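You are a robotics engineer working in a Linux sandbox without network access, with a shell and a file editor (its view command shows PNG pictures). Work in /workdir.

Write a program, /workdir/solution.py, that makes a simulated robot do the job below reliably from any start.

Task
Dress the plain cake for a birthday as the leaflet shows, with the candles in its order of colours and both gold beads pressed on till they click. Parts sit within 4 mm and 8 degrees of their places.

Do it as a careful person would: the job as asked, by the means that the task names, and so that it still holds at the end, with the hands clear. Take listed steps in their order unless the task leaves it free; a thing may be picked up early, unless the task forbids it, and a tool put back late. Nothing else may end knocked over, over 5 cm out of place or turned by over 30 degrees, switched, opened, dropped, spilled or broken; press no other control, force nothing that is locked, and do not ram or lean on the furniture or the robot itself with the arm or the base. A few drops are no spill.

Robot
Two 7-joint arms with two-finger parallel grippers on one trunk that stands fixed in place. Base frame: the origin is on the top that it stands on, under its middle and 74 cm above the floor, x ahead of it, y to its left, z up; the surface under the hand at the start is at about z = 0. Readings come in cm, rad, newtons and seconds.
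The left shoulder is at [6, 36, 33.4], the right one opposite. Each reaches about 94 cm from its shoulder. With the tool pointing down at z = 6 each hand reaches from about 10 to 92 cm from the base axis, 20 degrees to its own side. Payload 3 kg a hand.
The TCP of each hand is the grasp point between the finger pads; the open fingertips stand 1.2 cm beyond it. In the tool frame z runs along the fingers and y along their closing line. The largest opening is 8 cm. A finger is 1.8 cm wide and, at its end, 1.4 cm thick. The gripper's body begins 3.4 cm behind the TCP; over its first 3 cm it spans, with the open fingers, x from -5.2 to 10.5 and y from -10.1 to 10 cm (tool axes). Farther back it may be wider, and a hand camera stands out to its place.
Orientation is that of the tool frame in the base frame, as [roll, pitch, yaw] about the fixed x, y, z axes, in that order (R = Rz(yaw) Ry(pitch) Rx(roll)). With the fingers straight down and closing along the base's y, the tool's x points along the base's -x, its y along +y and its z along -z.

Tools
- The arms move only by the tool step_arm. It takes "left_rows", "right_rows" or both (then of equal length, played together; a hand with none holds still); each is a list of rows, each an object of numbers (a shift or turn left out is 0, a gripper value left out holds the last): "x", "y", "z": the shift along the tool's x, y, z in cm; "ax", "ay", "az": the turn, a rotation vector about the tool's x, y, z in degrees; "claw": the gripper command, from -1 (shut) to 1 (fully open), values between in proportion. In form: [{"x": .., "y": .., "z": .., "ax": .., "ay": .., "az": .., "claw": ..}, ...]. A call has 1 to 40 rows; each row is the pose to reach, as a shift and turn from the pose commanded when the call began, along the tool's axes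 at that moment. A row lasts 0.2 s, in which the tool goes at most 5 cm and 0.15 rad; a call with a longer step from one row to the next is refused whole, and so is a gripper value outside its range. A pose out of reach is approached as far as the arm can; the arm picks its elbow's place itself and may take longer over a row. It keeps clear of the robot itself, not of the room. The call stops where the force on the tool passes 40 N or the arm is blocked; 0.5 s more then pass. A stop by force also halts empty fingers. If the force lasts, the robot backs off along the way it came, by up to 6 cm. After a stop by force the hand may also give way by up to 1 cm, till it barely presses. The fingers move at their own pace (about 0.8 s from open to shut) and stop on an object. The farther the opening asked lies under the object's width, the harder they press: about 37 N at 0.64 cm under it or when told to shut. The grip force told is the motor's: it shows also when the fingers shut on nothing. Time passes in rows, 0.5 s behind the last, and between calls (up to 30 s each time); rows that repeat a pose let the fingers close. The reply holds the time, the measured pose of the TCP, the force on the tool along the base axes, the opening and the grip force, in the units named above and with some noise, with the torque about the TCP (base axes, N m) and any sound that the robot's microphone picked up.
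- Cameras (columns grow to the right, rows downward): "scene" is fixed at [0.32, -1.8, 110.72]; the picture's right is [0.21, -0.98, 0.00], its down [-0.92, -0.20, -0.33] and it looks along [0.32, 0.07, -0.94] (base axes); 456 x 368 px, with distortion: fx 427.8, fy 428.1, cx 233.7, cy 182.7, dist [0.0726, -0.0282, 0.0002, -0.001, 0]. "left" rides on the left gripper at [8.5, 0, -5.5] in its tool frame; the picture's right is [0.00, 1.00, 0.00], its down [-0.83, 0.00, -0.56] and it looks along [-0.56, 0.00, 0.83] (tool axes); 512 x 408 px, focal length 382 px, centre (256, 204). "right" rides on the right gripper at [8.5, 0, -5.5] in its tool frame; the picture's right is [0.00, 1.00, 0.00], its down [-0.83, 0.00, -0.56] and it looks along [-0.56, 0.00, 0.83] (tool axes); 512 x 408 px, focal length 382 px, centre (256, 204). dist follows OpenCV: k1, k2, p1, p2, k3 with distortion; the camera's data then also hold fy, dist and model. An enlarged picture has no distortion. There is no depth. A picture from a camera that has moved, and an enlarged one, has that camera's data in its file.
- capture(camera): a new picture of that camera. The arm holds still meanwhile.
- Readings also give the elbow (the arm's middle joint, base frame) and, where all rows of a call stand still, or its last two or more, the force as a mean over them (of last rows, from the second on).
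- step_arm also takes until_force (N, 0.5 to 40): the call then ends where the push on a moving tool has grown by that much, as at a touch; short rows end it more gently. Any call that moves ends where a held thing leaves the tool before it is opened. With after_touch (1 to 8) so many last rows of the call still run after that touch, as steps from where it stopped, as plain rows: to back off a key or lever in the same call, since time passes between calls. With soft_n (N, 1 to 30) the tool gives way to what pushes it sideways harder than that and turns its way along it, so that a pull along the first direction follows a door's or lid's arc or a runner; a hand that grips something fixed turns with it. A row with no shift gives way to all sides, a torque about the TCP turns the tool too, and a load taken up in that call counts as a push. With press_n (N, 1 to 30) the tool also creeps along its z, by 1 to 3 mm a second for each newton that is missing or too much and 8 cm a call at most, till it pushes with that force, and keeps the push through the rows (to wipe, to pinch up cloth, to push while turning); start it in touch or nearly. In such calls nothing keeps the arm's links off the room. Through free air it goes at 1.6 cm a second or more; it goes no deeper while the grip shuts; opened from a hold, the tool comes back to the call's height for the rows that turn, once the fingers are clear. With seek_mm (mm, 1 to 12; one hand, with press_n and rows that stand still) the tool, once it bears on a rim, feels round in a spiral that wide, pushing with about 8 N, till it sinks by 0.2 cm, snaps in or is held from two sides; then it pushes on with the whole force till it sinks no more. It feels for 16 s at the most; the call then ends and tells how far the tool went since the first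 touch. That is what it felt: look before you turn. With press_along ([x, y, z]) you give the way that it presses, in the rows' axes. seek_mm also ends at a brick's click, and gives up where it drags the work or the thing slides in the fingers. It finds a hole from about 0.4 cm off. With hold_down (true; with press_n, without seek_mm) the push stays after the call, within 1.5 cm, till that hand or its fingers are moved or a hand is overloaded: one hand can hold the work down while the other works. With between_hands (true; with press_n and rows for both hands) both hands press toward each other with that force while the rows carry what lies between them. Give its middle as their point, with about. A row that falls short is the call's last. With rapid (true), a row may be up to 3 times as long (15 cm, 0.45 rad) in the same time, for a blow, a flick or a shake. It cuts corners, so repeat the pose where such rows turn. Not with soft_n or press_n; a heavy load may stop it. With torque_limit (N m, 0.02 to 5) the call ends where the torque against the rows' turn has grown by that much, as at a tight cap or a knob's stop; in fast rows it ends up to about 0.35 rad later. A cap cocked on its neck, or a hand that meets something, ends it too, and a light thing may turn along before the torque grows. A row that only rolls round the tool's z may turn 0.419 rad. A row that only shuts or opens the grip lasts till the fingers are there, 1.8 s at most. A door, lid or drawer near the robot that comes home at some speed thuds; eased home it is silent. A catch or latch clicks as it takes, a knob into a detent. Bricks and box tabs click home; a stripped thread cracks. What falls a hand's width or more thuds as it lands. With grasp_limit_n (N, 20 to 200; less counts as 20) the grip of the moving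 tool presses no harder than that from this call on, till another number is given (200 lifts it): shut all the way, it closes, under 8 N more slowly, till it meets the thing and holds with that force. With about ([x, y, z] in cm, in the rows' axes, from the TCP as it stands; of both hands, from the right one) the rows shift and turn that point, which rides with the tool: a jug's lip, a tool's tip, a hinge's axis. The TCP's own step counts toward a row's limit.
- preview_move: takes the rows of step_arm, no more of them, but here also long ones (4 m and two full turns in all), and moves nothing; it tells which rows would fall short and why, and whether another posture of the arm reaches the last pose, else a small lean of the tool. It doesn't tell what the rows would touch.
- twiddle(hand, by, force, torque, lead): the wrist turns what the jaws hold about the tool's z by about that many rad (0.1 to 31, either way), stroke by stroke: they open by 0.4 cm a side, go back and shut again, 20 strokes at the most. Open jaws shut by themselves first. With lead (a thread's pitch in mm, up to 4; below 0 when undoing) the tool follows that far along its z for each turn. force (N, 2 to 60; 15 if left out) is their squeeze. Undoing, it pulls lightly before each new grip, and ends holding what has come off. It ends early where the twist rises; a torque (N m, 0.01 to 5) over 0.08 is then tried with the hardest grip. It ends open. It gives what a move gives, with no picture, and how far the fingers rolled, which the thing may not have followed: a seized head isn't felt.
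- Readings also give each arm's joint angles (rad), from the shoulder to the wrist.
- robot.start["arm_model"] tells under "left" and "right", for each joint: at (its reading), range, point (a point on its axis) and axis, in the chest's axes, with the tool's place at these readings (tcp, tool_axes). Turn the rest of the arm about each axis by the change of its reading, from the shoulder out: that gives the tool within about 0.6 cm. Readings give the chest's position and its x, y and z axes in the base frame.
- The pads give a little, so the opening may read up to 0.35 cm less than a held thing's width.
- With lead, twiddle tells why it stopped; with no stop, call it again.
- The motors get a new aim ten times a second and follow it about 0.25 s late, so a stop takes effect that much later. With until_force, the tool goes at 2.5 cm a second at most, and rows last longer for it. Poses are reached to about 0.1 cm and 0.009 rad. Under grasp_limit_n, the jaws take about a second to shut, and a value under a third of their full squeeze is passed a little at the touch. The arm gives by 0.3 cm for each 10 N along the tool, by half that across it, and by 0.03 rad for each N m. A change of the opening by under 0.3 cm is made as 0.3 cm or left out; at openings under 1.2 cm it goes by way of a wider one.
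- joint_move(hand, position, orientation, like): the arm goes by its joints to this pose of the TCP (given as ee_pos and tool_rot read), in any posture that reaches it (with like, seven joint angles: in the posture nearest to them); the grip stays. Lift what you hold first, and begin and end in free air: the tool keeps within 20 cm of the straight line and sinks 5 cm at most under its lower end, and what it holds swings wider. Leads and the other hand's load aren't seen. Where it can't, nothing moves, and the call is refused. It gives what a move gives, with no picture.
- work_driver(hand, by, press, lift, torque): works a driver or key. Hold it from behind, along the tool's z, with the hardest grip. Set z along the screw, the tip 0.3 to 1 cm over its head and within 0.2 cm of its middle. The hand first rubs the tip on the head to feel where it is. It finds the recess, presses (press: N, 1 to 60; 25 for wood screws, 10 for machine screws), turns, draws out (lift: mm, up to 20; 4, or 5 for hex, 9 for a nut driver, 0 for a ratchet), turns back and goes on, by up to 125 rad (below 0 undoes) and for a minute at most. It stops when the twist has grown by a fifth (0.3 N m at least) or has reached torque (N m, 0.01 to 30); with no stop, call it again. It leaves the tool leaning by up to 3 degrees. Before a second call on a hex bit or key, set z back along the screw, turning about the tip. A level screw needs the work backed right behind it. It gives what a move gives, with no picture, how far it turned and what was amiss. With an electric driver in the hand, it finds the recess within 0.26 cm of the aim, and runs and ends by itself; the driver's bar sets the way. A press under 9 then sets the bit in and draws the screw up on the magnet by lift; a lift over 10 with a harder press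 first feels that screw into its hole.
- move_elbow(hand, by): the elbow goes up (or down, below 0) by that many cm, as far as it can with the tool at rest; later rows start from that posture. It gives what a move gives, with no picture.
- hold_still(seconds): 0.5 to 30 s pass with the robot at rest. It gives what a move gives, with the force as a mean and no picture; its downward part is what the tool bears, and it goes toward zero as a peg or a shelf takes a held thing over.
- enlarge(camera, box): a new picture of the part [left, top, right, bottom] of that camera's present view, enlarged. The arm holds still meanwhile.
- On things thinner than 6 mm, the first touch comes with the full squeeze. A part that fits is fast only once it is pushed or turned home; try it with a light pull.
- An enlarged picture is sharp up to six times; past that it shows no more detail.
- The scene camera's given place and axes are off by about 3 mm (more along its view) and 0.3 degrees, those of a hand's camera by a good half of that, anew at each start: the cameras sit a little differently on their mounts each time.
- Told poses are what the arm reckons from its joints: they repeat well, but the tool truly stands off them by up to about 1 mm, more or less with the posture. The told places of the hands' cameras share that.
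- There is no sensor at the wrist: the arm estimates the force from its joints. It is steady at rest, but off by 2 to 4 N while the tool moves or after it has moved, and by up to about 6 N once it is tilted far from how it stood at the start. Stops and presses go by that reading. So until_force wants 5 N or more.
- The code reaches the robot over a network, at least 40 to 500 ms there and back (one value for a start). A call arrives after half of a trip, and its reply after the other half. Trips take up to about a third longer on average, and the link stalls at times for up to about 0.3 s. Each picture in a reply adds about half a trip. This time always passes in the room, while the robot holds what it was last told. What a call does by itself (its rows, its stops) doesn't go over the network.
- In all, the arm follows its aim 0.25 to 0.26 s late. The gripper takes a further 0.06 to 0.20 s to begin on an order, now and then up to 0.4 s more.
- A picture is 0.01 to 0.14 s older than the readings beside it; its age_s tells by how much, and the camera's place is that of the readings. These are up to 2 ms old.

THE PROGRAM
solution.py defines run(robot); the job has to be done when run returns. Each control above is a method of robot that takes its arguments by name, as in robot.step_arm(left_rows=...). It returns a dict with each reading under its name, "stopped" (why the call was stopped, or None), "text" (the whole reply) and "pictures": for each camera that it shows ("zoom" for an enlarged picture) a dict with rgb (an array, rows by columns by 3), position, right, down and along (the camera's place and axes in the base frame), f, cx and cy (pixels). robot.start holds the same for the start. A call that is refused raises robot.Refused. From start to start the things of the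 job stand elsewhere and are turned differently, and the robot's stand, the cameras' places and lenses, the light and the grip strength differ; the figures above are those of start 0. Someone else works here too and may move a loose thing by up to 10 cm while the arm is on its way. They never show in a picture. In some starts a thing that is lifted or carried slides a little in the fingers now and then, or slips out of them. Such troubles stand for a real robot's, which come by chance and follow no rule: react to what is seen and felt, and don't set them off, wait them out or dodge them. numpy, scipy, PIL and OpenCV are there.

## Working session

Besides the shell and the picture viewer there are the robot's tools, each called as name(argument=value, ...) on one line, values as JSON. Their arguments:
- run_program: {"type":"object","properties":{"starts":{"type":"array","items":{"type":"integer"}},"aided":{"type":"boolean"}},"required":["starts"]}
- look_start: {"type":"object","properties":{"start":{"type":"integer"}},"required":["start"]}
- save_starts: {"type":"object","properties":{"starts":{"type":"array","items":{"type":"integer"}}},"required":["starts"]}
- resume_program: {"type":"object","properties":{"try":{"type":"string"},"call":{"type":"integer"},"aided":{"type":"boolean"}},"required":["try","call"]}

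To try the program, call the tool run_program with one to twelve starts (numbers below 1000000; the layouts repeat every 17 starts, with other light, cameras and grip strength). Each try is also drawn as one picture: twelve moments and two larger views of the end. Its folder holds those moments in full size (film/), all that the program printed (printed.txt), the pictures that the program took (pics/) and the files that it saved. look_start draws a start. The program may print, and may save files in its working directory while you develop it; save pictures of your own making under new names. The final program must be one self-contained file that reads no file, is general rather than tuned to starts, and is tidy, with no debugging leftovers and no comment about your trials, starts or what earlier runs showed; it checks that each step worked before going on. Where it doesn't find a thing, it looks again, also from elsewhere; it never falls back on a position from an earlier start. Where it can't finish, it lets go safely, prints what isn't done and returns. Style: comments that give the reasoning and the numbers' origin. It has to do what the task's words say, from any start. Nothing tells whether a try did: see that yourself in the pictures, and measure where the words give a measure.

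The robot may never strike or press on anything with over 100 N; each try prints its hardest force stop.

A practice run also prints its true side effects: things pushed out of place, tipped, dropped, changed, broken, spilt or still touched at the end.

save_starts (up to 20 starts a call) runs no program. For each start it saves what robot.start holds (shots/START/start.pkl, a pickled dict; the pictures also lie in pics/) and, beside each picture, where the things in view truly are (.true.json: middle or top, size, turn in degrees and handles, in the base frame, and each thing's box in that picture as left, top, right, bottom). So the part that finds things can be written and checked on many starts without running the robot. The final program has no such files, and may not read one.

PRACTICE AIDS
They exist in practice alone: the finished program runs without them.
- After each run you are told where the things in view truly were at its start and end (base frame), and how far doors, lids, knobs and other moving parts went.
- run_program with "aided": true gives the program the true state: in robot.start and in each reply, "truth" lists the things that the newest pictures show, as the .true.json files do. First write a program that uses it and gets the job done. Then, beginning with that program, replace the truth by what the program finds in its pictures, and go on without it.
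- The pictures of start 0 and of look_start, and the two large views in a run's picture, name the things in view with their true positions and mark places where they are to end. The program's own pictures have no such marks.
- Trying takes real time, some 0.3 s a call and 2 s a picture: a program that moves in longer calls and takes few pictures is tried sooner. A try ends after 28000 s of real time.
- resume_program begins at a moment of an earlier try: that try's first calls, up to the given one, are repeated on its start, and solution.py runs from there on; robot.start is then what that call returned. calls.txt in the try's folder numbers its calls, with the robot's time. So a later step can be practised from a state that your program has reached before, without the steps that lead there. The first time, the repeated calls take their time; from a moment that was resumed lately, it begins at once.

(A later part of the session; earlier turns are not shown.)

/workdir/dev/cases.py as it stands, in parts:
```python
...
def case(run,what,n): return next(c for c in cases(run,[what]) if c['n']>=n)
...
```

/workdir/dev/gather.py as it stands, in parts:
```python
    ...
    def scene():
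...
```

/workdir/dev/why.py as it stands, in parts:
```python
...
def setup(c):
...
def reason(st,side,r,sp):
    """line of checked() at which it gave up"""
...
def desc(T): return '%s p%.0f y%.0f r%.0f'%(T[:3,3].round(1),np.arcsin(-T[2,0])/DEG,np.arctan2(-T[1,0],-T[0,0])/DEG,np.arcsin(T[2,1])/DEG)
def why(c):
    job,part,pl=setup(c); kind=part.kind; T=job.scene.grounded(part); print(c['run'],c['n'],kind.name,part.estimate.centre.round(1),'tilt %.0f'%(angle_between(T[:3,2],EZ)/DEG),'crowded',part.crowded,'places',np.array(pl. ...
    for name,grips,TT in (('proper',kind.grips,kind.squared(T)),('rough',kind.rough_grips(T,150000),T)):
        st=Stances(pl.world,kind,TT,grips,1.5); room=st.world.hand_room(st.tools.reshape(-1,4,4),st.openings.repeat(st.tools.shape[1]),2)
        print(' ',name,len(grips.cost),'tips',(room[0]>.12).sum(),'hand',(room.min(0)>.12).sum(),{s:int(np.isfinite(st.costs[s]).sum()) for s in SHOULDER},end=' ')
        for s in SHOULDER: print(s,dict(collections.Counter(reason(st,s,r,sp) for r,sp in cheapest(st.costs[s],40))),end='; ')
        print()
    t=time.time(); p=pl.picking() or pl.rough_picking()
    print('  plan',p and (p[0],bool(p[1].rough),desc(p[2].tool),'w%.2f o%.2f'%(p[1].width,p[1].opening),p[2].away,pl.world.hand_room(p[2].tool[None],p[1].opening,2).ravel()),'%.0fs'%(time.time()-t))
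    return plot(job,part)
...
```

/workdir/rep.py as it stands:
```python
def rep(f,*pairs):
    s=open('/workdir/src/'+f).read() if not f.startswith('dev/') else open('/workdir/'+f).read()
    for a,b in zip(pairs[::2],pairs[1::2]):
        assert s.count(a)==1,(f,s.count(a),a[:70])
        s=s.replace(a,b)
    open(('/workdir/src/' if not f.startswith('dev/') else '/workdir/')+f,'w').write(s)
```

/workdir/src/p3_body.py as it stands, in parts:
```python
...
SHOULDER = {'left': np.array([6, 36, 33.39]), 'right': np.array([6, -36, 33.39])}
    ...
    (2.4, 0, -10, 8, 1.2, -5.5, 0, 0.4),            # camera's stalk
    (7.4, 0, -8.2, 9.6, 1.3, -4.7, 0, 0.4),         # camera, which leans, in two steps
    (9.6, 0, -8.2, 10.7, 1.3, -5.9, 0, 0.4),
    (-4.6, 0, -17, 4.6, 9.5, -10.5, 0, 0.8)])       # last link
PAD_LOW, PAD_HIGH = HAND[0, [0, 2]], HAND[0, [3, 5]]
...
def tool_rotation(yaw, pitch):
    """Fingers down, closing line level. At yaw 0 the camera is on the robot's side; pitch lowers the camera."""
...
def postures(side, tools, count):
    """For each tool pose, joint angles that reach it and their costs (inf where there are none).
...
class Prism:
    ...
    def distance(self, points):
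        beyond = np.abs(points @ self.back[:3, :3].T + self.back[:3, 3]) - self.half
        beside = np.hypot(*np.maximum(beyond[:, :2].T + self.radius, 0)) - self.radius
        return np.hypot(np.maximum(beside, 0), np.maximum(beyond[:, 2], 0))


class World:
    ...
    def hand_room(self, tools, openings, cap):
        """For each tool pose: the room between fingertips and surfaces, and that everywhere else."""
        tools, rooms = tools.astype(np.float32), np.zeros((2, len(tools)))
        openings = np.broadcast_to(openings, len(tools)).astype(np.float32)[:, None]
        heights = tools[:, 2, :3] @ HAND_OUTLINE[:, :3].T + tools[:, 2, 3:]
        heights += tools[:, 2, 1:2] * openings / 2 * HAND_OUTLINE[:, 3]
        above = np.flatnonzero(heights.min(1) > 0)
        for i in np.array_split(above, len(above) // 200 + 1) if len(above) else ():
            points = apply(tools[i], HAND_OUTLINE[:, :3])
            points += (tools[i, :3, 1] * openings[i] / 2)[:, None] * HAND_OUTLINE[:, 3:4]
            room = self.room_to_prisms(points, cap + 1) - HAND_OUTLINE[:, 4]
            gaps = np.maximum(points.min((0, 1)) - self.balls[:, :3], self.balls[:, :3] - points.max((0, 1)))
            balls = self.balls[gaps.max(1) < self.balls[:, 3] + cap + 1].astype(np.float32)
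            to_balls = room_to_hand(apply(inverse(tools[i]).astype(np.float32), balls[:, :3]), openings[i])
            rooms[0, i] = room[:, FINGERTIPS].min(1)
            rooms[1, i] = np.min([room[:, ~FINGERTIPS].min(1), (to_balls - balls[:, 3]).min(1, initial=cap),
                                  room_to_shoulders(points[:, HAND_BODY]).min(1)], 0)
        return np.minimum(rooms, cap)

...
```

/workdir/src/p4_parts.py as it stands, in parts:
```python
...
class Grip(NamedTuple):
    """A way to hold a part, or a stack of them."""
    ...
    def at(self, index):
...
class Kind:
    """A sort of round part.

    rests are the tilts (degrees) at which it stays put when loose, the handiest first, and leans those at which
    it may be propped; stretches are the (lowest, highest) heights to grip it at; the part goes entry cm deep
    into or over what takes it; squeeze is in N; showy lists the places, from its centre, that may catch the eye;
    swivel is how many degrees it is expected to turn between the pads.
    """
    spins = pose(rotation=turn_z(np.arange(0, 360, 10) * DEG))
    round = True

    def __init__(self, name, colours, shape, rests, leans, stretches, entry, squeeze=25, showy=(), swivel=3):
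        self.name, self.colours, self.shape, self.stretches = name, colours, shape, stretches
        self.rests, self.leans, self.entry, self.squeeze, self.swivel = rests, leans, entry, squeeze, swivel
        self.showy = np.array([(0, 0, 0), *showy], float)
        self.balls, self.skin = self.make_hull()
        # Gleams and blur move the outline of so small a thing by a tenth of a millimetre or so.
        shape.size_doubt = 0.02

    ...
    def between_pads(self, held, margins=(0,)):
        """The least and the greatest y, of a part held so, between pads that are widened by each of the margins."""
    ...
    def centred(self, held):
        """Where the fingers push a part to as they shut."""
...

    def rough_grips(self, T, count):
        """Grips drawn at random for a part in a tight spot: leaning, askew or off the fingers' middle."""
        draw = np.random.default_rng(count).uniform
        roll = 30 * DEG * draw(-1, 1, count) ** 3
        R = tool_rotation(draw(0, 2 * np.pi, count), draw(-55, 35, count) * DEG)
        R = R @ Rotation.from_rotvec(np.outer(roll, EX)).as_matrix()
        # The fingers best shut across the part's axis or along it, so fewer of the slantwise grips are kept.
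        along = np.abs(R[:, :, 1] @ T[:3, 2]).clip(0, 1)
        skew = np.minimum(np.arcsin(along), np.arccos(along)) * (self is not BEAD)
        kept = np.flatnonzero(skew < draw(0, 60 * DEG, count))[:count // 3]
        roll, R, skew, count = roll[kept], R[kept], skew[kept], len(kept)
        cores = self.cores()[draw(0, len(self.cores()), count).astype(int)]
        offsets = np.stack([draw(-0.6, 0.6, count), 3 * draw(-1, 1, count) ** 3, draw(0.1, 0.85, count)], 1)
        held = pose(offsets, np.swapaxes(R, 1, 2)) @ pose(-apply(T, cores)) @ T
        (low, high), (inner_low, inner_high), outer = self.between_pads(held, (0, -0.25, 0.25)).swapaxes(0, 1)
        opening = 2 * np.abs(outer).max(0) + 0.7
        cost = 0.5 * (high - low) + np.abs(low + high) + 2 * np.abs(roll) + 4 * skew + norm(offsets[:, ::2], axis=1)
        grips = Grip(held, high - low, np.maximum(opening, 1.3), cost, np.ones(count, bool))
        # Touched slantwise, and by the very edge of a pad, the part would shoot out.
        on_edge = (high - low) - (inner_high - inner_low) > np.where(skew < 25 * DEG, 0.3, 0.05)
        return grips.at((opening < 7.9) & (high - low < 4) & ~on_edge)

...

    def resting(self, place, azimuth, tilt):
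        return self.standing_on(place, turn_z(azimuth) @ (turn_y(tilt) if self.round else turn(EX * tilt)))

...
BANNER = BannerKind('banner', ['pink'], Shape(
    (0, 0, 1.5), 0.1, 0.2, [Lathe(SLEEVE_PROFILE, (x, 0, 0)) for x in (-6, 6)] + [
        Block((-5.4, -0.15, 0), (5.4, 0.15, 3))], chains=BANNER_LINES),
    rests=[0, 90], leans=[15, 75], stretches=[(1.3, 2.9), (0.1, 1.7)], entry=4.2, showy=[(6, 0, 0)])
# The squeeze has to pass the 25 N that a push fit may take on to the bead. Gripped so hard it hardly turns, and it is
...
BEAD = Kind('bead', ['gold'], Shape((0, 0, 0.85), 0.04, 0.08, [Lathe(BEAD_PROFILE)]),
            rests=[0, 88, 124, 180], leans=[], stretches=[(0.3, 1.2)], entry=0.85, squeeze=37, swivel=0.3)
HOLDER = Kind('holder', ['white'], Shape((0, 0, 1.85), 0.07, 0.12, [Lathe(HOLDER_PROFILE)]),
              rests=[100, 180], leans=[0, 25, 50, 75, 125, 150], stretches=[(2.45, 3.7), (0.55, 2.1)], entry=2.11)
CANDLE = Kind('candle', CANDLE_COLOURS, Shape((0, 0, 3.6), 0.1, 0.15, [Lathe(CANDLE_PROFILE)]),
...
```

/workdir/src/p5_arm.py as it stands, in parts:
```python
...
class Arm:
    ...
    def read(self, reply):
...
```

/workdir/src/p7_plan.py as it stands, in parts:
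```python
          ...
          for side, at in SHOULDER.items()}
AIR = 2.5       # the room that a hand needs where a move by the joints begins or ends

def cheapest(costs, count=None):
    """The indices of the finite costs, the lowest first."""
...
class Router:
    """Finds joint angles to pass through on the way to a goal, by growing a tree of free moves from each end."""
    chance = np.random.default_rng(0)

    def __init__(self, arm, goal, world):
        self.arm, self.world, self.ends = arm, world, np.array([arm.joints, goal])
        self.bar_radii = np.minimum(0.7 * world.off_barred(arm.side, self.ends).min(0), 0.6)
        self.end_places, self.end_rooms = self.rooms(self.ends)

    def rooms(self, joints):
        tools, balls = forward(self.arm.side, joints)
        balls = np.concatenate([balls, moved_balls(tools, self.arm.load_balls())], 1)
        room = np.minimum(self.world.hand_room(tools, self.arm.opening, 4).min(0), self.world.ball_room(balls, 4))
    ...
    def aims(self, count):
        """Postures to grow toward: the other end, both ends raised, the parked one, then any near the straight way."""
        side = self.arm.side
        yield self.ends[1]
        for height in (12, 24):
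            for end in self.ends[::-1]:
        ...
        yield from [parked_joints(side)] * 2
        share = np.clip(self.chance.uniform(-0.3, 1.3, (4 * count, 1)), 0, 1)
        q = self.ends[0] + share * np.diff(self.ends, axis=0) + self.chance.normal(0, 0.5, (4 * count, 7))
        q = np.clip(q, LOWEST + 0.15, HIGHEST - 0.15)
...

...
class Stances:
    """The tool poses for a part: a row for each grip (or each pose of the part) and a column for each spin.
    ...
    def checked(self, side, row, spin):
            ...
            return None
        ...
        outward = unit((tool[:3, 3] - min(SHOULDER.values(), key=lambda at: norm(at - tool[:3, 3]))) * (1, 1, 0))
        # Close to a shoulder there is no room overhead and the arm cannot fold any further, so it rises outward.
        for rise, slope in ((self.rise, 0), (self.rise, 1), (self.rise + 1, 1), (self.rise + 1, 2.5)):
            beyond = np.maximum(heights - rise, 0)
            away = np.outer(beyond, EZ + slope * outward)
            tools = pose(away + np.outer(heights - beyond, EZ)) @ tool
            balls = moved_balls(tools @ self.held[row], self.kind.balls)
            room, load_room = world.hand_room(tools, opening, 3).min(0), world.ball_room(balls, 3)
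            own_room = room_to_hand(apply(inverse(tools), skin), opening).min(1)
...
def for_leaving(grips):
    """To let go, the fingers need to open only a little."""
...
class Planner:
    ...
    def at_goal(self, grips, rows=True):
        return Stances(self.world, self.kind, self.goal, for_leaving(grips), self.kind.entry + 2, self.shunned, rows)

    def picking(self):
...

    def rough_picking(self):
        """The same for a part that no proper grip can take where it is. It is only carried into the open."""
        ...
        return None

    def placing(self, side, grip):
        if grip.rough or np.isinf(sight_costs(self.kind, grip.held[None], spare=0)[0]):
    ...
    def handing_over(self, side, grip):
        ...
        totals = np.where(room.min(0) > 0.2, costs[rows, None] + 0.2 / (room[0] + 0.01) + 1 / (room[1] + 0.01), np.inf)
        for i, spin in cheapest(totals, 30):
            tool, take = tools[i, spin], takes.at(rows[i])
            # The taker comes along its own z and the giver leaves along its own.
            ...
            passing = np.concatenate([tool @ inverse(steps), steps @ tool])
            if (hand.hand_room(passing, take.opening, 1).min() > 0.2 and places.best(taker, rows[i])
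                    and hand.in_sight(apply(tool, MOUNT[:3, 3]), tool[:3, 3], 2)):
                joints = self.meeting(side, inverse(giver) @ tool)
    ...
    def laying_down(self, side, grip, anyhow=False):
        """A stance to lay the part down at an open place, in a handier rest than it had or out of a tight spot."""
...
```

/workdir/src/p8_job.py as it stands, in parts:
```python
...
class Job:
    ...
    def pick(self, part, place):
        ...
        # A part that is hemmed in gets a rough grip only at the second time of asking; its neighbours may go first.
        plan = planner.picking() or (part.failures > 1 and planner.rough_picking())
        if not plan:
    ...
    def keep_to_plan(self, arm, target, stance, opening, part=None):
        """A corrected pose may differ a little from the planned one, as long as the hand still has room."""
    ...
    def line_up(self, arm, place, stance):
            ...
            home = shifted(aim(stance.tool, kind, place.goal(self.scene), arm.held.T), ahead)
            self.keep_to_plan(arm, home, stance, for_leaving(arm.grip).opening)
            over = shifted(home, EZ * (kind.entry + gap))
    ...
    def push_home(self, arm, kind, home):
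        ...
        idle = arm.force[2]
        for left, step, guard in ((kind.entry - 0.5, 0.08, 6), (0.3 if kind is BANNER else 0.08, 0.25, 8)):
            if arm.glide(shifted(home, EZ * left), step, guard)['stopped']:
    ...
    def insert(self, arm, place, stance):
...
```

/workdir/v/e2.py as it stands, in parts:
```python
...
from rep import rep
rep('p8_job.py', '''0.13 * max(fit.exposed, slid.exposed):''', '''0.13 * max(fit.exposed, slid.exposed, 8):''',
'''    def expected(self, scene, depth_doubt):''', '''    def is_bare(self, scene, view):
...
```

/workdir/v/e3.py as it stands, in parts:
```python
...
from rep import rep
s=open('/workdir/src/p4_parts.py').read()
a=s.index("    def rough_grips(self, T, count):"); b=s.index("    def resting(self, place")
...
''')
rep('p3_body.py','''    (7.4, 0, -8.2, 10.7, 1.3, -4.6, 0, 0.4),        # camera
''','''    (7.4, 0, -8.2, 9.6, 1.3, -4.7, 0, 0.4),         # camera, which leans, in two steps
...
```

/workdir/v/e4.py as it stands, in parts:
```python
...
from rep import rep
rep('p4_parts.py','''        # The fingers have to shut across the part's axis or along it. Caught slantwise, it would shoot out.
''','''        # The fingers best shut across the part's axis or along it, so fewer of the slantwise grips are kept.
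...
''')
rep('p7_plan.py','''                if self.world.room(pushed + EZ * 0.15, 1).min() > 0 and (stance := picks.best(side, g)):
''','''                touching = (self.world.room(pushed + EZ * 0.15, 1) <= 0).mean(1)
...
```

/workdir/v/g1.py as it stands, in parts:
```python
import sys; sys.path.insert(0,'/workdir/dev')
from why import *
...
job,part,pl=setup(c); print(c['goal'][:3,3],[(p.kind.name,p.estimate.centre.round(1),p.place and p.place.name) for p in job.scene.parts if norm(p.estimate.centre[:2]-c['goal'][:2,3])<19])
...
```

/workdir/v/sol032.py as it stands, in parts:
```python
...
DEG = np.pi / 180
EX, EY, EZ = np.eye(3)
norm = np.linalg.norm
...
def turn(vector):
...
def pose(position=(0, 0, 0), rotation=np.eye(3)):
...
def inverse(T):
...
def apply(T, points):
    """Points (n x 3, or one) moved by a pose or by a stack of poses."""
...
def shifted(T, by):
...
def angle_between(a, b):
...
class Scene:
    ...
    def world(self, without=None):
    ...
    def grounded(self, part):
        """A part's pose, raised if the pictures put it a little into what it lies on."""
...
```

```bash
cd /workdir && cat > v/e5.py <<'E'
import sys; sys.path.insert(0,'/workdir')
from rep import rep
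s=open('/workdir/src/p4_parts.py').read()
a=s.index("    def rough_grips(self, T, count):"); b=s.index("    def resting(self, place")
rep('p4_parts.py', s[a:b], '''    def rough_grips(self, T, traits):
        """Grips for a part in a tight spot: leaning, askew or off the fingers' middle. An unsafe one costs inf.

        A row of traits, each from -1 to 1, sets the tool's three angles, a point on the part and its place in the pads.
        """
        yaw, pitch, roll, along, x, y, z = traits.T
        R = tool_rotation(3.5 * yaw, (45 * pitch - 10) * DEG) @ turn(np.outer(30 * DEG * roll ** 3, EX))
        cores, offsets = self.cores(), np.stack([0.6 * x, 3 * y ** 3, 0.48 + 0.37 * z], 1)
        cores = cores[((along + 1) / 2.001 * len(cores)).astype(int)]
        held = pose(offsets, np.swapaxes(R, 1, 2)) @ pose(-apply(T, cores)) @ T
        (low, high), (inner_low, inner_high), outer = self.between_pads(held, (0, -0.25, 0.25)).swapaxes(0, 1)
        # The hand comes straight down, so the pads also pass what lies above them.
        above = self.between_pads(shifted(held, -R[:, 2] * 0.8), (0.25,))[:, 0]
        opening = 2 * np.maximum(-np.minimum(outer[0], above[0]), np.maximum(outer[1], above[1])) + 0.7
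        # The fingers best shut across the part's axis or along it. Touched slantwise by a pad's edge, it shoots out.
        skew = (np.pi / 4 - np.abs(angle_between(held[:, :3, 2] * np.sign(held[:, 1, 2:3]), EY) - np.pi / 4))
        skew *= self is not BEAD
        on_edge = (high - low) - (inner_high - inner_low) > np.where(skew < 25 * DEG, 0.3, 0.05)
        cost = 0.5 * (high - low) + np.abs(low + high) + np.abs(roll) ** 3 + 4 * skew + norm(offsets[:, ::2], axis=1)
        cost[on_edge | (opening > 7.9) | (high - low > 4)] = np.inf
        return Grip(held, high - low, np.maximum(opening, 1.3), cost, np.ones(len(held), bool))

    def cores(self):
        """Points on the axis, one of which a rough grip has to enclose."""
        return np.outer(np.sort(np.linspace(*np.transpose(self.stretches), 9)[1:-1], None), EZ)

''',
'''    into or over what takes it; squeeze is in N;''','''    into or over what takes it, and is let go slide cm short of home; squeeze is in N;''',
'''entry, squeeze=25, showy=(), swivel=3):''','''entry, slide=0.08, squeeze=25, showy=(), swivel=3):''',
'''self.rests, self.leans, self.entry, self.squeeze, self.swivel = rests, leans, entry, squeeze, swivel''',
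'''self.rests, self.leans, self.entry, self.slide = rests, leans, entry, slide
        self.squeeze, self.swivel = squeeze, swivel''',
'entry=4.2, showy','entry=4.2, slide=0.3, showy',
'''stretches=[(2.45, 3.7), (0.55, 2.1)], entry=2.11)''','''stretches=[(2.45, 3.7), (0.55, 2.1)], entry=2.11,
              slide=0.6)''',
'''HOLDER = Kind(''','''# A holder is let go early, so that the fingertips stay above the rosettes.
HOLDER = Kind(''',
'entry=0.85, squeeze','entry=0.85, slide=0, squeeze')
s=open('/workdir/src/p7_plan.py').read()
a=s.index("    def rough_picking(self):"); b=s.index("    def placing(self")
rep('p7_plan.py', s[a:b], '''    def roomy_grips(self, T):
        """Rough grips that leave the hand room. Few do, so 150 are drawn and each is bettered by small changes."""
        traits = CHANCE.uniform(-1, 1, (30, 150, 7))
        for spread in np.geomspace(0.25, 0.03, 16):
            grips = self.kind.rough_grips(T, traits.reshape(-1, 7))
            tools = T @ inverse(grips.held)
            room = np.min([self.world.hand_room(tools, opening, 0.3) for opening in (grips.opening, grips.width)], (0, 1))
            best = traits[np.argmin((grips.cost - 25 * room).reshape(-1, 150), 0), range(150)]
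            traits = np.clip(best + np.append(CHANCE.normal(0, spread, (9, 150, 7)), [0 * best], 0), -1, 1)
        return self.kind.rough_grips(T, best)

    def rough_picking(self):
        """The same for a part that no proper grip can take where it is. It is only carried into the open."""
        T = self.scene.grounded(self.part)
        grips = self.roomy_grips(T)
        picks = Stances(self.world, self.kind, T, grips, 1.5, self.shunned)
        for s, g in cheapest(np.array([picks.costs[side][:, 0] + grips.cost for side in SHOULDER])):
            side, grip = list(SHOULDER)[s], grips.at(g)
            shut = grip._replace(held=self.kind.centred(grip.held))
            # Off the middle, the part is pushed there by one finger, so its way must be level and free.
            pushed = apply(picks.tools[g, 0] @ np.linspace(grip.held, shut.held, 4), self.kind.skin)
            touching = (self.world.room(pushed + EZ * 0.15, 1) <= 0).mean(1)
            if touching.max() <= touching[0] + 0.01 and (stance := picks.best(side, g)) and self.laying_down(side, shut):
                return side, grip, stance
        return None

''',
'''    chance = np.random.default_rng(0)

''','\n','self.chance.uniform','CHANCE.uniform','self.chance.normal','CHANCE.normal',
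'''AIR = 2.5 ''','''CHANCE = np.random.default_rng(0)
AIR = 2.5 ''',
'''        return Stances(self.world, self.kind, self.goal, for_leaving(grips), self.kind.entry + 2, self.shunned, rows)
''','''        return Stances(self.world, self.kind, shifted(self.goal, EZ * self.kind.slide), for_leaving(grips),
                       self.kind.entry - self.kind.slide + 2, self.shunned, rows)
''',
'''        for i, spin in cheapest(totals, 30):
''','''        for i, spin in itertools.islice((at for at in cheapest(totals) if places.best(taker, rows[at[0]])), 30):
''',
'''            if (hand.hand_room(passing, take.opening, 1).min() > 0.2 and places.best(taker, rows[i])
''','''            if (hand.hand_room(passing, take.opening, 1).min() > 0.2
''')
rep('p3_body.py','''        beyond = np.abs(points @ self.back[:3, :3].T + self.back[:3, 3]) - self.half
        beside = np.hypot(*np.maximum(beyond[:, :2].T + self.radius, 0)) - self.radius
        return np.hypot(np.maximum(beside, 0), np.maximum(beyond[:, 2], 0))
''','''        """Less than 0 inside."""
        def from_corner(a, b):
            return np.hypot(np.maximum(a, 0), np.maximum(b, 0)) + np.minimum(np.maximum(a, b), 0)

        x, y, z = (np.abs(points @ self.back[:3, :3].T + self.back[:3, 3]) - self.half).T
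        return from_corner(from_corner(x + self.radius, y + self.radius) - self.radius, z)
''',
'''np.zeros((2, len(tools)))''','''np.full((2, len(tools)), -9.0)''',
'''heights.min(1) > 0)''','''heights.min(1) > -0.4)''')
rep('p8_job.py','''(part.failures > 1 and planner.rough_picking())''','''(part.failures > 1 and not part.racked and planner.rough_picking())''',
'''(0.3 if kind is BANNER else 0.08, 0.25, 8)''','''(kind.slide, 0.25, 8)''',
'''self.keep_to_plan(arm, home, stance, for_leaving(arm.grip).opening)''','''self.keep_to_plan(arm, shifted(home, EZ * kind.slide), stance, for_leaving(arm.grip).opening)''')
E
python3 v/e5.py; cd dev; sed -i 's/kind.rough_grips(T,150000)/pl.roomy_grips(T)/' why.py; python3 why.py 032_start15:564 032_start9:519 032_start9:273 032_start4:994 032_start10:538 032_start9:579 2>&1 | sed 's/  */ /g' | cut -c1-260 | sed 's/places.*//'; python3 ../v/g1.py | sed 's/  */ /g' | sed -n 2,4p | cut -c1-400
```

```text
032_start15 564 holder [33. 53.8 1.1] tilt 100 crowded True 
 proper 348 tips 0 hand 0 {'left': 0, 'right': 0} left {}; right {}; 
 rough 150 tips 73 hand 70 {'left': 70, 'right': 0} left {'not top or |slope and l|urn Stance(': 16, 'ok': 8, 'not top or |urn Stance(': 16}; right {}; 
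 plan ('left', True, '[33.2 53.3 2.1] p-12 y-90 r-0', 'w3.80 o4.64', array([0. , 0. , 5.5]), array([0.33, 0.45])) 8s
032_start9 519 holder [26.9 16.5 1.1] tilt 100 crowded True 
 proper 348 tips 17 hand 0 {'left': 0, 'right': 0} left {}; right {}; 
 rough 150 tips 36 hand 20 {'left': 20, 'right': 20} left {'not top or |urn Stance(': 6, 'slope and l|not top or |urn Stance(': 6, 'not top or |slope and l|urn Stance(': 6, 'ok': 2}; right {'ok': 16, 'low is None': 1, 'not top or |slope and l|urn Stance(': 2, 
 plan ('right', True, '[27.8 17.1 1.8] p-24 y71 r-0', 'w2.42 o3.29', array([ 0. , 0. , 12.5]), array([0.35, 0.31])) 10s
032_start9 273 holder [26. 19.1 1.4] tilt 45 crowded True 
 proper 348 tips 8 hand 2 {'left': 2, 'right': 2} left {'ok': 1, 'self.world.': 1}; right {'self.world.': 1, 'ok': 1}; 
 rough 150 tips 49 hand 35 {'left': 17, 'right': 35} left {'urn Stance(': 1, 'not top or |urn Stance(': 11, 'ok': 5}; right {'low is None': 20, 'ok': 1, 'not top or |urn Stance(': 14}; 
 plan ('left', True, '[26.4 19.1 2.9] p1 y-90 r1', 'w2.28 o3.05', array([0. , 0. , 3.5]), array([0.54, 0.23])) 12s
032_start4 994 bead [ 10.2 -25.3 0.9] tilt 0 crowded True 
 proper 348 tips 1292 hand 0 {'left': 0, 'right': 0} left {}; right {}; 
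 rough 150 tips 37 hand 1 {'left': 1, 'right': 0} left {'not top or |urn Stance(': 1}; right {}; 
 plan None 8s
032_start10 538 holder [48.8 32.8 1.1] tilt 100 crowded False 
 proper 348 tips 324 hand 297 {'left': 297, 'right': 77} left {'ok': 38, 'not top or |urn Stance(': 2}; right {'ok': 40}; 
 rough 150 tips 150 hand 150 {'left': 150, 'right': 37} left {'ok': 40}; right {'ok': 31, 'not top or |urn Stance(': 1, 'low is None': 5}; 
 plan ('left', False, '[48.4 33.6 1.8] p-0 y-59 r0', 'w0.48 o1.58', array([0. , 0. , 3.5]), array([0.64, 2. ])) 1s
032_start9 579 holder [ 58.6 -27.8 1.1] tilt 100 crowded True 
 proper 348 tips 320 hand 0 {'left': 0, 'right': 0} left {}; right {}; 
 rough 150 tips 86 hand 81 {'left': 0, 'right': 81} left {}; right {'not top or |urn Stance(': 39, 'low is None': 1}; 
 plan None 11s
60 1980 169 {'left': 165, 'right': 169}
left not top or |urn Stance( {'p20 y-37': 7, 'p10 y13': 3, 'p10 y-7': 2, 'p20 y-47': 7, 'p10 y3': 2, 'p20 y-27': 3, 'p20 y-57': 8, 'p20 y-7': 2, 'p10 y-37': 3, 'p30 y-17': 2, 'p-20 y113': 3, 'p30 y-27': 3, 'p10 y-27': 3, 'p-30 y123': 4, 'p30 y-57': 4, 'p-30 y113': 4, 'p30 y23': 4, 'p30 y-67': 6, 'p30 y-47': 4, 'p20 y23': 5, 'p30 y-37': 4, 'p20 y-67': 3, 'p40 y-27': 1, 'p-20 y123': 2, 'p30 y-77': 3
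left ok {'p10 y3': 3, 'p10 y13': 3, 'p10 y-27': 5, 'p10 y-7': 5, 'p20 y-27': 2, 'p20 y-17': 3, 'p20 y13': 6, 'p10 y23': 2, 'p20 y3': 4, 'p20 y-7': 4, 'p10 y-17': 1}
```

```bash
cd /workdir && cat > v/e6.py <<'E'
import sys; sys.path.insert(0,'/workdir')
from rep import rep
rep('p7_plan.py','''        # Close to a shoulder there is no room overhead and the arm cannot fold any further, so it rises outward.
        for rise, slope in ((self.rise, 0), (self.rise, 1), (self.rise + 1, 1), (self.rise + 1, 2.5)):
            beyond = np.maximum(heights - rise, 0)
            away = np.outer(beyond, EZ + slope * outward)
''','''        # Close to a shoulder there is no room overhead and the arm cannot fold any further, so it rises outward.
        # By the wall or the leaflet it has to rise inward.
        for more, slope in ((0, 0), (0, 1), (1, 1), (1, 2.5), (0, -0.6)):
            rise = self.rise + more
            beyond = np.maximum(heights - rise, 0)
            away = np.outer(beyond, EZ + slope * outward)
''')
E
python3 v/e6.py; cat > v/g2.py <<'E'
import sys; sys.path.insert(0,'/workdir/dev')
from why import *
c=case('032_start4','picking',994)
job,part,pl=setup(c); T=job.scene.grounded(part); print(T[:3,3])
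for it in range(3):
    g=pl.roomy_grips(T); st=Stances(pl.world,BEAD,T,g,1.5); room=pl.world.hand_room(st.tools[:,0],g.opening,2)
    for i in np.argsort(-room.min(0))[:5]:
        t=st.tools[i,0]; print(desc(t),g.held[i,:3,3],room[:,i],'cost %.1f'%g.cost[i],[(s,'%.1f'%postures(s,t,150)[1].min(),reason(st,s,i,0)) for s in SHOULDER])
E
python3 v/g2.py | sed 's/  */ /g' | cut -c1-200
```

```text
[ 10.21 -25.27 0. ]
[ 8.6 -23.2 1.7] p31 y-131 r-0 [0.46 2.53 1.67] [0.18 0.09] cost 6.7 [('left', '0.8', 'not top or |urn Stance('), ('right', 'inf', 'low is None')]
[ 9.5 -23.5 1.6] p31 y-139 r1 [0.35 1.75 1.75] [0.06 0.08] cost 5.3 [('left', '0.8', 'not top or |urn Stance('), ('right', 'inf', 'low is None')]
[ 12.2 -24.5 1.6] p31 y-88 r0 [ 0.24 -2.02 1.68] [0.06 0.09] cost 5.8 [('left', '1.0', 'low is None'), ('right', 'inf', 'low is None')]
[ 8.6 -23.5 1.8] p33 y-136 r-0 [0.93 2.43 1.57] [0.33 0.02] cost 6.7 [('left', '0.8', 'self.world.'), ('right', 'inf', 'self.world.')]
[ 9.7 -23.4 1.5] p30 y-142 r0 [0.07 1.83 1.66] [-0.01 0.07] cost 5.4 [('left', '0.8', 'self.world.'), ('right', 'inf', 'self.world.')]
[ 8.8 -23.3 1.9] p32 y-138 r0 [0.82 2.41 1.75] [0.41 0.1 ] cost 6.5 [('left', '0.8', 'not top or |urn Stance('), ('right', 'inf', 'low is None')]
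[ 10.3 -24.3 1.5] p31 y-112 r0 [0. 0.26 1.77] [0.01 0.01] cost 2.4 [('left', '0.9', 'self.world.'), ('right', 'inf', 'self.world.')]
[ 10.3 -24.5 1.6] p32 y-113 r-0 [0.19 0.2 1.77] [0.11 0.01] cost 2.2 [('left', '0.9', 'self.world.'), ('right', 'inf', 'self.world.')]
[ 9.8 -23.7 1.6] p32 y-142 r2 [0.35 1.43 1.76] [0. 0.06] cost 4.7 [('left', '0.8', 'self.world.'), ('right', 'inf', 'self.world.')]
[ 9.6 -23.8 1.7] p33 y-143 r2 [0.59 1.52 1.71] [ 0.07 -0.02] cost 4.8 [('left', '0.8', 'self.world.'), ('right', 'inf', 'self.world.')]
[ 11.3 -24.8 1.6] p32 y-111 r0 [ 0.12 -0.86 1.76] [0.05 0.05] cost 3.5 [('left', '0.9', 'not top or |urn Stance('), ('right', 'inf', 'low is None')]
[ 12. -24.5 1.6] p32 y-85 r0 [ 0.28 -1.86 1.68] [0.07 0.05] cost 5.4 [('left', '1.1', 'low is None'), ('right', 'inf', 'low is None')]
[ 9. -23.4 1.7] p32 y-139 r-0 [0.58 2.21 1.58] [0.15 0.03] cost 6.0 [('left', '0.8', 'not top or |urn Stance('), ('right', 'inf', 'low is None')]
[ 10.4 -24.4 1.5] p32 y-117 r-0 [0.02 0.22 1.77] [0.03 0.02] cost 2.3 [('left', '0.9', 'self.world.'), ('right', 'inf', 'self.world.')]
[ 10.4 -24.4 1.5] p31 y-114 r-0 [0.02 0.21 1.74] [0. 0.02] cost 2.2 [('left', '0.9', 'self.world.'), ('right', 'inf', 'self.world.')]
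```

```bash
cd /workdir && cat > v/g3.py <<'E'
import sys; sys.path.insert(0,'/workdir/dev')
from why import *
c=case('032_start4','picking',994)
job,part,pl=setup(c); T=job.scene.grounded(part)
tr=np.array(list(itertools.product(np.arange(0,180,5)*DEG/3.5,(np.arange(-54,-38,2)+10)/45,[0],[0,.6],[-.8,-.4,0],[-1,-.9,.9,1],[.3,1])))
g=BEAD.rough_grips(T,tr); tools=T@inverse(g.held); room=np.minimum(pl.world.hand_room(tools,g.opening,2),pl.world.hand_room(tools,g.width,2)); ok=np.isfinite(g.cost)
print(len(tr),ok.sum())
idx=np.argsort(-room.min(0)+9*~ok)[:8]; g=g.at(idx); st=Stances(pl.world,BEAD,T,g,1.5)
for i,j in enumerate(idx):
    t=st.tools[i,0]; print(desc(t),tr[j,3:],room[:,j],'cost %.1f'%g.cost[i],[(s,'%.1f'%postures(s,t,150)[1].min(),reason(st,s,i,0)) for s in SHOULDER])
E
python3 v/g3.py | sed 's/  */ /g' | cut -c1-200
```

```text
13824 6912
[ 8.5 -23.9 1.9] p-52 y60 r-0 [ 0.6 -0.8 -0.9 1. ] [ 0.43 -0.3 ] cost 6.2 [('left', '1.6', 'self.world.'), ('right', '1.1', 'self.world.')]
[ 8.8 -23.5 1.5] p-50 y55 r-0 [ 0.6 0. -0.9 1. ] [ 0.06 -0.3 ] cost 6.1 [('left', '1.4', 'self.world.'), ('right', '1.2', 'self.world.')]
[ 8.9 -23.5 1.7] p-50 y50 r-0 [ 0.6 -0.4 -0.9 1. ] [ 0.25 -0.32] cost 6.1 [('left', '1.3', 'self.world.'), ('right', '1.2', 'self.world.')]
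[ 8.6 -23.6 1.3] p-50 y60 r-0 [ 0. 0. -0.9 1. ] [-0.16 -0.37] cost 6.1 [('left', '1.6', 'self.world.'), ('right', '1.2', 'self.world.')]
[ 8.6 -23.6 1.5] p-50 y60 r-0 [ 0.6 0. -0.9 1. ] [ 0.06 -0.37] cost 6.1 [('left', '1.6', 'self.world.'), ('right', '1.2', 'self.world.')]
[ 9.1 -23.3 1.5] p-48 y45 r-0 [ 0.6 0. -0.9 1. ] [ 0.07 -0.37] cost 6.1 [('left', '1.1', 'self.world.'), ('right', '1.4', 'self.world.')]
[ 8.8 -23.6 1.7] p-50 y50 r-0 [ 0. -0.8 -0.9 1. ] [ 0.21 -0.38] cost 6.2 [('left', '1.3', 'self.world.'), ('right', '1.3', 'self.world.')]
[ 8.8 -23.6 1.9] p-50 y50 r-0 [ 0.6 -0.8 -0.9 1. ] [ 0.43 -0.38] cost 6.2 [('left', '1.3', 'self.world.'), ('right', '1.3', 'self.world.')]
```

```bash
cd /workdir && cat > v/e7.py <<'E'
import sys; sys.path.insert(0,'/workdir')
from rep import rep
rep('p3_body.py','''    (7.4, 0, -8.2, 9.6, 1.3, -4.7, 0, 0.4),         # camera, which leans, in two steps
    (9.6, 0, -8.2, 10.7, 1.3, -5.9, 0, 0.4),
''','''    (7.4, 0, -8.2, 9.4, 1.3, -4.85, 0, 0.25),       # camera, which leans, in two steps
    (9.4, 0, -8.2, 10.65, 1.3, -5.9, 0, 0.25),
''')
rep('p4_parts.py','(45 * pitch - 10)','(48 * pitch - 8)','3 * y ** 3','2.7 * y ** 3')
E
python3 v/e7.py; python3 v/g2.py | sed 's/  */ /g' | cut -c1-200; cd dev;  python3 why.py 032_start4:994 032_start9:579 2>&1 | sed 's/  */ /g' | cut -c1-260 | sed 's/places.*//' | grep plan
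```

```text
[ 10.21 -25.27 0. ]
[ 9.2 -23.5 1.6] p34 y-138 r0 [0.53 2. 1.63] [0.14 0.16] cost 5.7 [('left', '0.8', 'not top or |urn Stance('), ('right', 'inf', 'low is None')]
[ 12.4 -25. 1.9] p34 y-87 r0 [ 0.9 -2.23 1.65] [0.24 0.11] cost 6.2 [('left', '1.1', 'low is None'), ('right', 'inf', 'low is None')]
[ 9.6 -23.3 1.6] p30 y-141 r0 [0.18 1.91 1.74] [0.1 0.13] cost 5.5 [('left', '0.8', 'not top or |urn Stance('), ('right', 'inf', 'low is None')]
[ 10.6 -24.7 1.7] p34 y-115 r0 [ 0.4 -0.1 1.75] [0.17 0.1 ] cost 1.9 [('left', '0.9', 'not top or |urn Stance('), ('right', 'inf', 'low is None')]
[ 12. -24.4 1.6] p33 y-85 r1 [ 0.26 -1.88 1.7 ] [0.05 0.23] cost 5.4 [('left', '1.1', 'low is None'), ('right', 'inf', 'low is None')]
[ 8.5 -23.2 1.7] p33 y-132 r0 [0.65 2.64 1.67] [0.23 0.27] cost 6.9 [('left', '0.9', 'not top or |urn Stance('), ('right', 'inf', 'low is None')]
[ 9.6 -23.4 1.7] p33 y-141 r0 [0.34 1.8 1.76] [0.17 0.24] cost 5.3 [('left', '0.8', 'not top or |urn Stance('), ('right', 'inf', 'low is None')]
[ 8.7 -23.5 1.6] p34 y-130 r-0 [0.59 2.29 1.57] [0.13 0.15] cost 6.3 [('left', '0.9', 'not top or |urn Stance('), ('right', 'inf', 'low is None')]
[ 12.8 -25. 2.3] p37 y-89 r5 [ 1.21 -2.79 1.71] [0.39 0.13] cost 7.5 [('left', '1.9', 'low is None'), ('right', 'inf', 'low is None')]
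[ 10.5 -24.6 1.6] p34 y-113 r-0 [ 0.26 -0.04 1.73] [0.09 0.14] cost 1.8 [('left', '0.9', 'not top or |urn Stance('), ('right', 'inf', 'low is None')]
[ 9.2 -23.2 1.7] p31 y-139 r-0 [0.4 2.28 1.78] [0.24 0.22] cost 6.3 [('left', '0.8', 'not top or |urn Stance('), ('right', 'inf', 'low is None')]
[ 9.5 -23.7 1.6] p34 y-138 r-0 [0.48 1.57 1.65] [0.14 0.09] cost 4.8 [('left', '0.8', 'not top or |urn Stance('), ('right', 'inf', 'low is None')]
[ 9.1 -23.3 1.6] p31 y-135 r0 [0.25 2.15 1.69] [0.09 0.09] cost 6.0 [('left', '0.8', 'not top or |urn Stance('), ('right', 'inf', 'low is None')]
[ 8.5 -23.3 1.6] p34 y-137 r-0 [0.8 2.6 1.36] [0.07 0.09] cost 6.6 [('left', '0.8', 'not top or |urn Stance('), ('right', 'inf', 'low is None')]
[ 8.5 -23.3 1.6] p33 y-136 r-1 [0.75 2.64 1.39] [0.04 0.07] cost 7.1 [('left', '0.8', 'not top or |urn Stance('), ('right', 'inf', 'low is None')]
 plan None 9s
 plan ('right', True, '[ 57.9 -29.5 1.8] p-44 y-114 r-0', 'w1.80 o2.85', array([-2.68, -0.34, 4.5 ]), array([0.3 , 0.32])) 8s
```

```bash
cd /workdir; ls; wc -l src/*; cat v/g2.py; cat dev/why.py
```

```text
build.py
data
dev
last.sh
mont.py
pics
rep.py
runs
shots
solution.py
src
start0
v
    93 src/p1_base.py
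   342 src/p2_fit.py
   241 src/p3_body.py
   275 src/p4_parts.py
   187 src/p5_arm.py
   304 src/p6_scene.py
   439 src/p7_plan.py
   582 src/p8_job.py
  2463 total
import sys; sys.path.insert(0,'/workdir/dev')
from why import *
c=case('032_start4','picking',994)
job,part,pl=setup(c); T=job.scene.grounded(part); print(T[:3,3])
for it in range(3):
    g=pl.roomy_grips(T); st=Stances(pl.world,BEAD,T,g,1.5); room=pl.world.hand_room(st.tools[:,0],g.opening,2)
    for i in np.argsort(-room.min(0))[:5]:
        t=st.tools[i,0]; print(desc(t),g.held[i,:3,3],room[:,i],'cost %.1f'%g.cost[i],[(s,'%.1f'%postures(s,t,150)[1].min(),reason(st,s,i,0)) for s in SHOULDER])
from cases import *
import collections,sys
np.set_printoptions(precision=2,suppress=True,linewidth=200)
def setup(c):
    job=job_of(c['scene']); part=job.scene.parts[c['part']]
    if 'at' in c: part.estimate=Estimate.about(part.kind.shape,c['at'],.05,.01); part.origin=c['at']
    return job,part,Planner(job.scene,part,c['goal'],[])
def plot(job,part,R=22):
    c=part.estimate.centre; x,y=np.meshgrid(np.linspace(R,-R,440)+c[0],np.linspace(R,-R,440)+c[1],indexing='ij'); im=np.full(x.shape+(3,),255,np.uint8); w=job.scene.world()
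    for z,col in ((0.3,(200,200,160)),(1.5,(150,200,150)),(3.0,(100,160,220)),(6,(60,60,220)),(12,(120,0,120))):
        p=np.stack([x,y,0*x+z],-1); m=w.room_to_prisms(p,1)<=0
        for b in w.balls:
            if abs(b[2]-z)<b[3]+0.5: m|=np.hypot(x-b[0],y-b[1])<b[3]
        im[m]=col
    for b in part.balls(): cv2.circle(im,(int((R-(b[1]-c[1]))*220/R),int((R-(b[0]-c[0]))*220/R)),int(b[3]*220/R),(0,0,0),-1)
    return im
def reason(st,side,r,sp):
    """line of checked() at which it gave up"""
    seen=[]
    def tr(f,ev,a):
        if f.f_code.co_name!='checked': return None
        def l(f,ev,a):
            if ev=='line':
                t=open(f.f_code.co_filename).read().split('\n'); x=t[f.f_lineno-1].strip()
                if x in('continue','return None'): seen.append(t[f.f_lineno-2].strip()[3:14])
            return l
        return l
    sys.settrace(tr); ok=st.checked(side,r,sp); sys.settrace(None)
    return 'ok' if ok else '|'.join(dict.fromkeys(seen))
def desc(T): return '%s p%.0f y%.0f r%.0f'%(T[:3,3].round(1),np.arcsin(-T[2,0])/DEG,np.arctan2(-T[1,0],-T[0,0])/DEG,np.arcsin(T[2,1])/DEG)
def why(c):
    job,part,pl=setup(c); kind=part.kind; T=job.scene.grounded(part); print(c['run'],c['n'],kind.name,part.estimate.centre.round(1),'tilt %.0f'%(angle_between(T[:3,2],EZ)/DEG),'crowded',part.crowded,'places',np.array(pl.open_places)[:,:2].tolist())
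    for name,grips,TT in (('proper',kind.grips,kind.squared(T)),('rough',pl.roomy_grips(T),T)):
        st=Stances(pl.world,kind,TT,grips,1.5); room=st.world.hand_room(st.tools.reshape(-1,4,4),st.openings.repeat(st.tools.shape[1]),2)
        print(' ',name,len(grips.cost),'tips',(room[0]>.12).sum(),'hand',(room.min(0)>.12).sum(),{s:int(np.isfinite(st.costs[s]).sum()) for s in SHOULDER},end=' ')
        for s in SHOULDER: print(s,dict(collections.Counter(reason(st,s,r,sp) for r,sp in cheapest(st.costs[s],40))),end='; ')
        print()
    t=time.time(); p=pl.picking() or pl.rough_picking()
    print('  plan',p and (p[0],bool(p[1].rough),desc(p[2].tool),'w%.2f o%.2f'%(p[1].width,p[1].opening),p[2].away,pl.world.hand_room(p[2].tool[None],p[1].opening,2).ravel()),'%.0fs'%(time.time()-t))
    return plot(job,part)
if __name__=='__main__':
    ims=[why(case(a.split(':')[0],'picking',int(a.split(':')[1]))) for a in sys.argv[1:]]
    cv2.imwrite('/workdir/v/p.png',np.hstack(ims))
```

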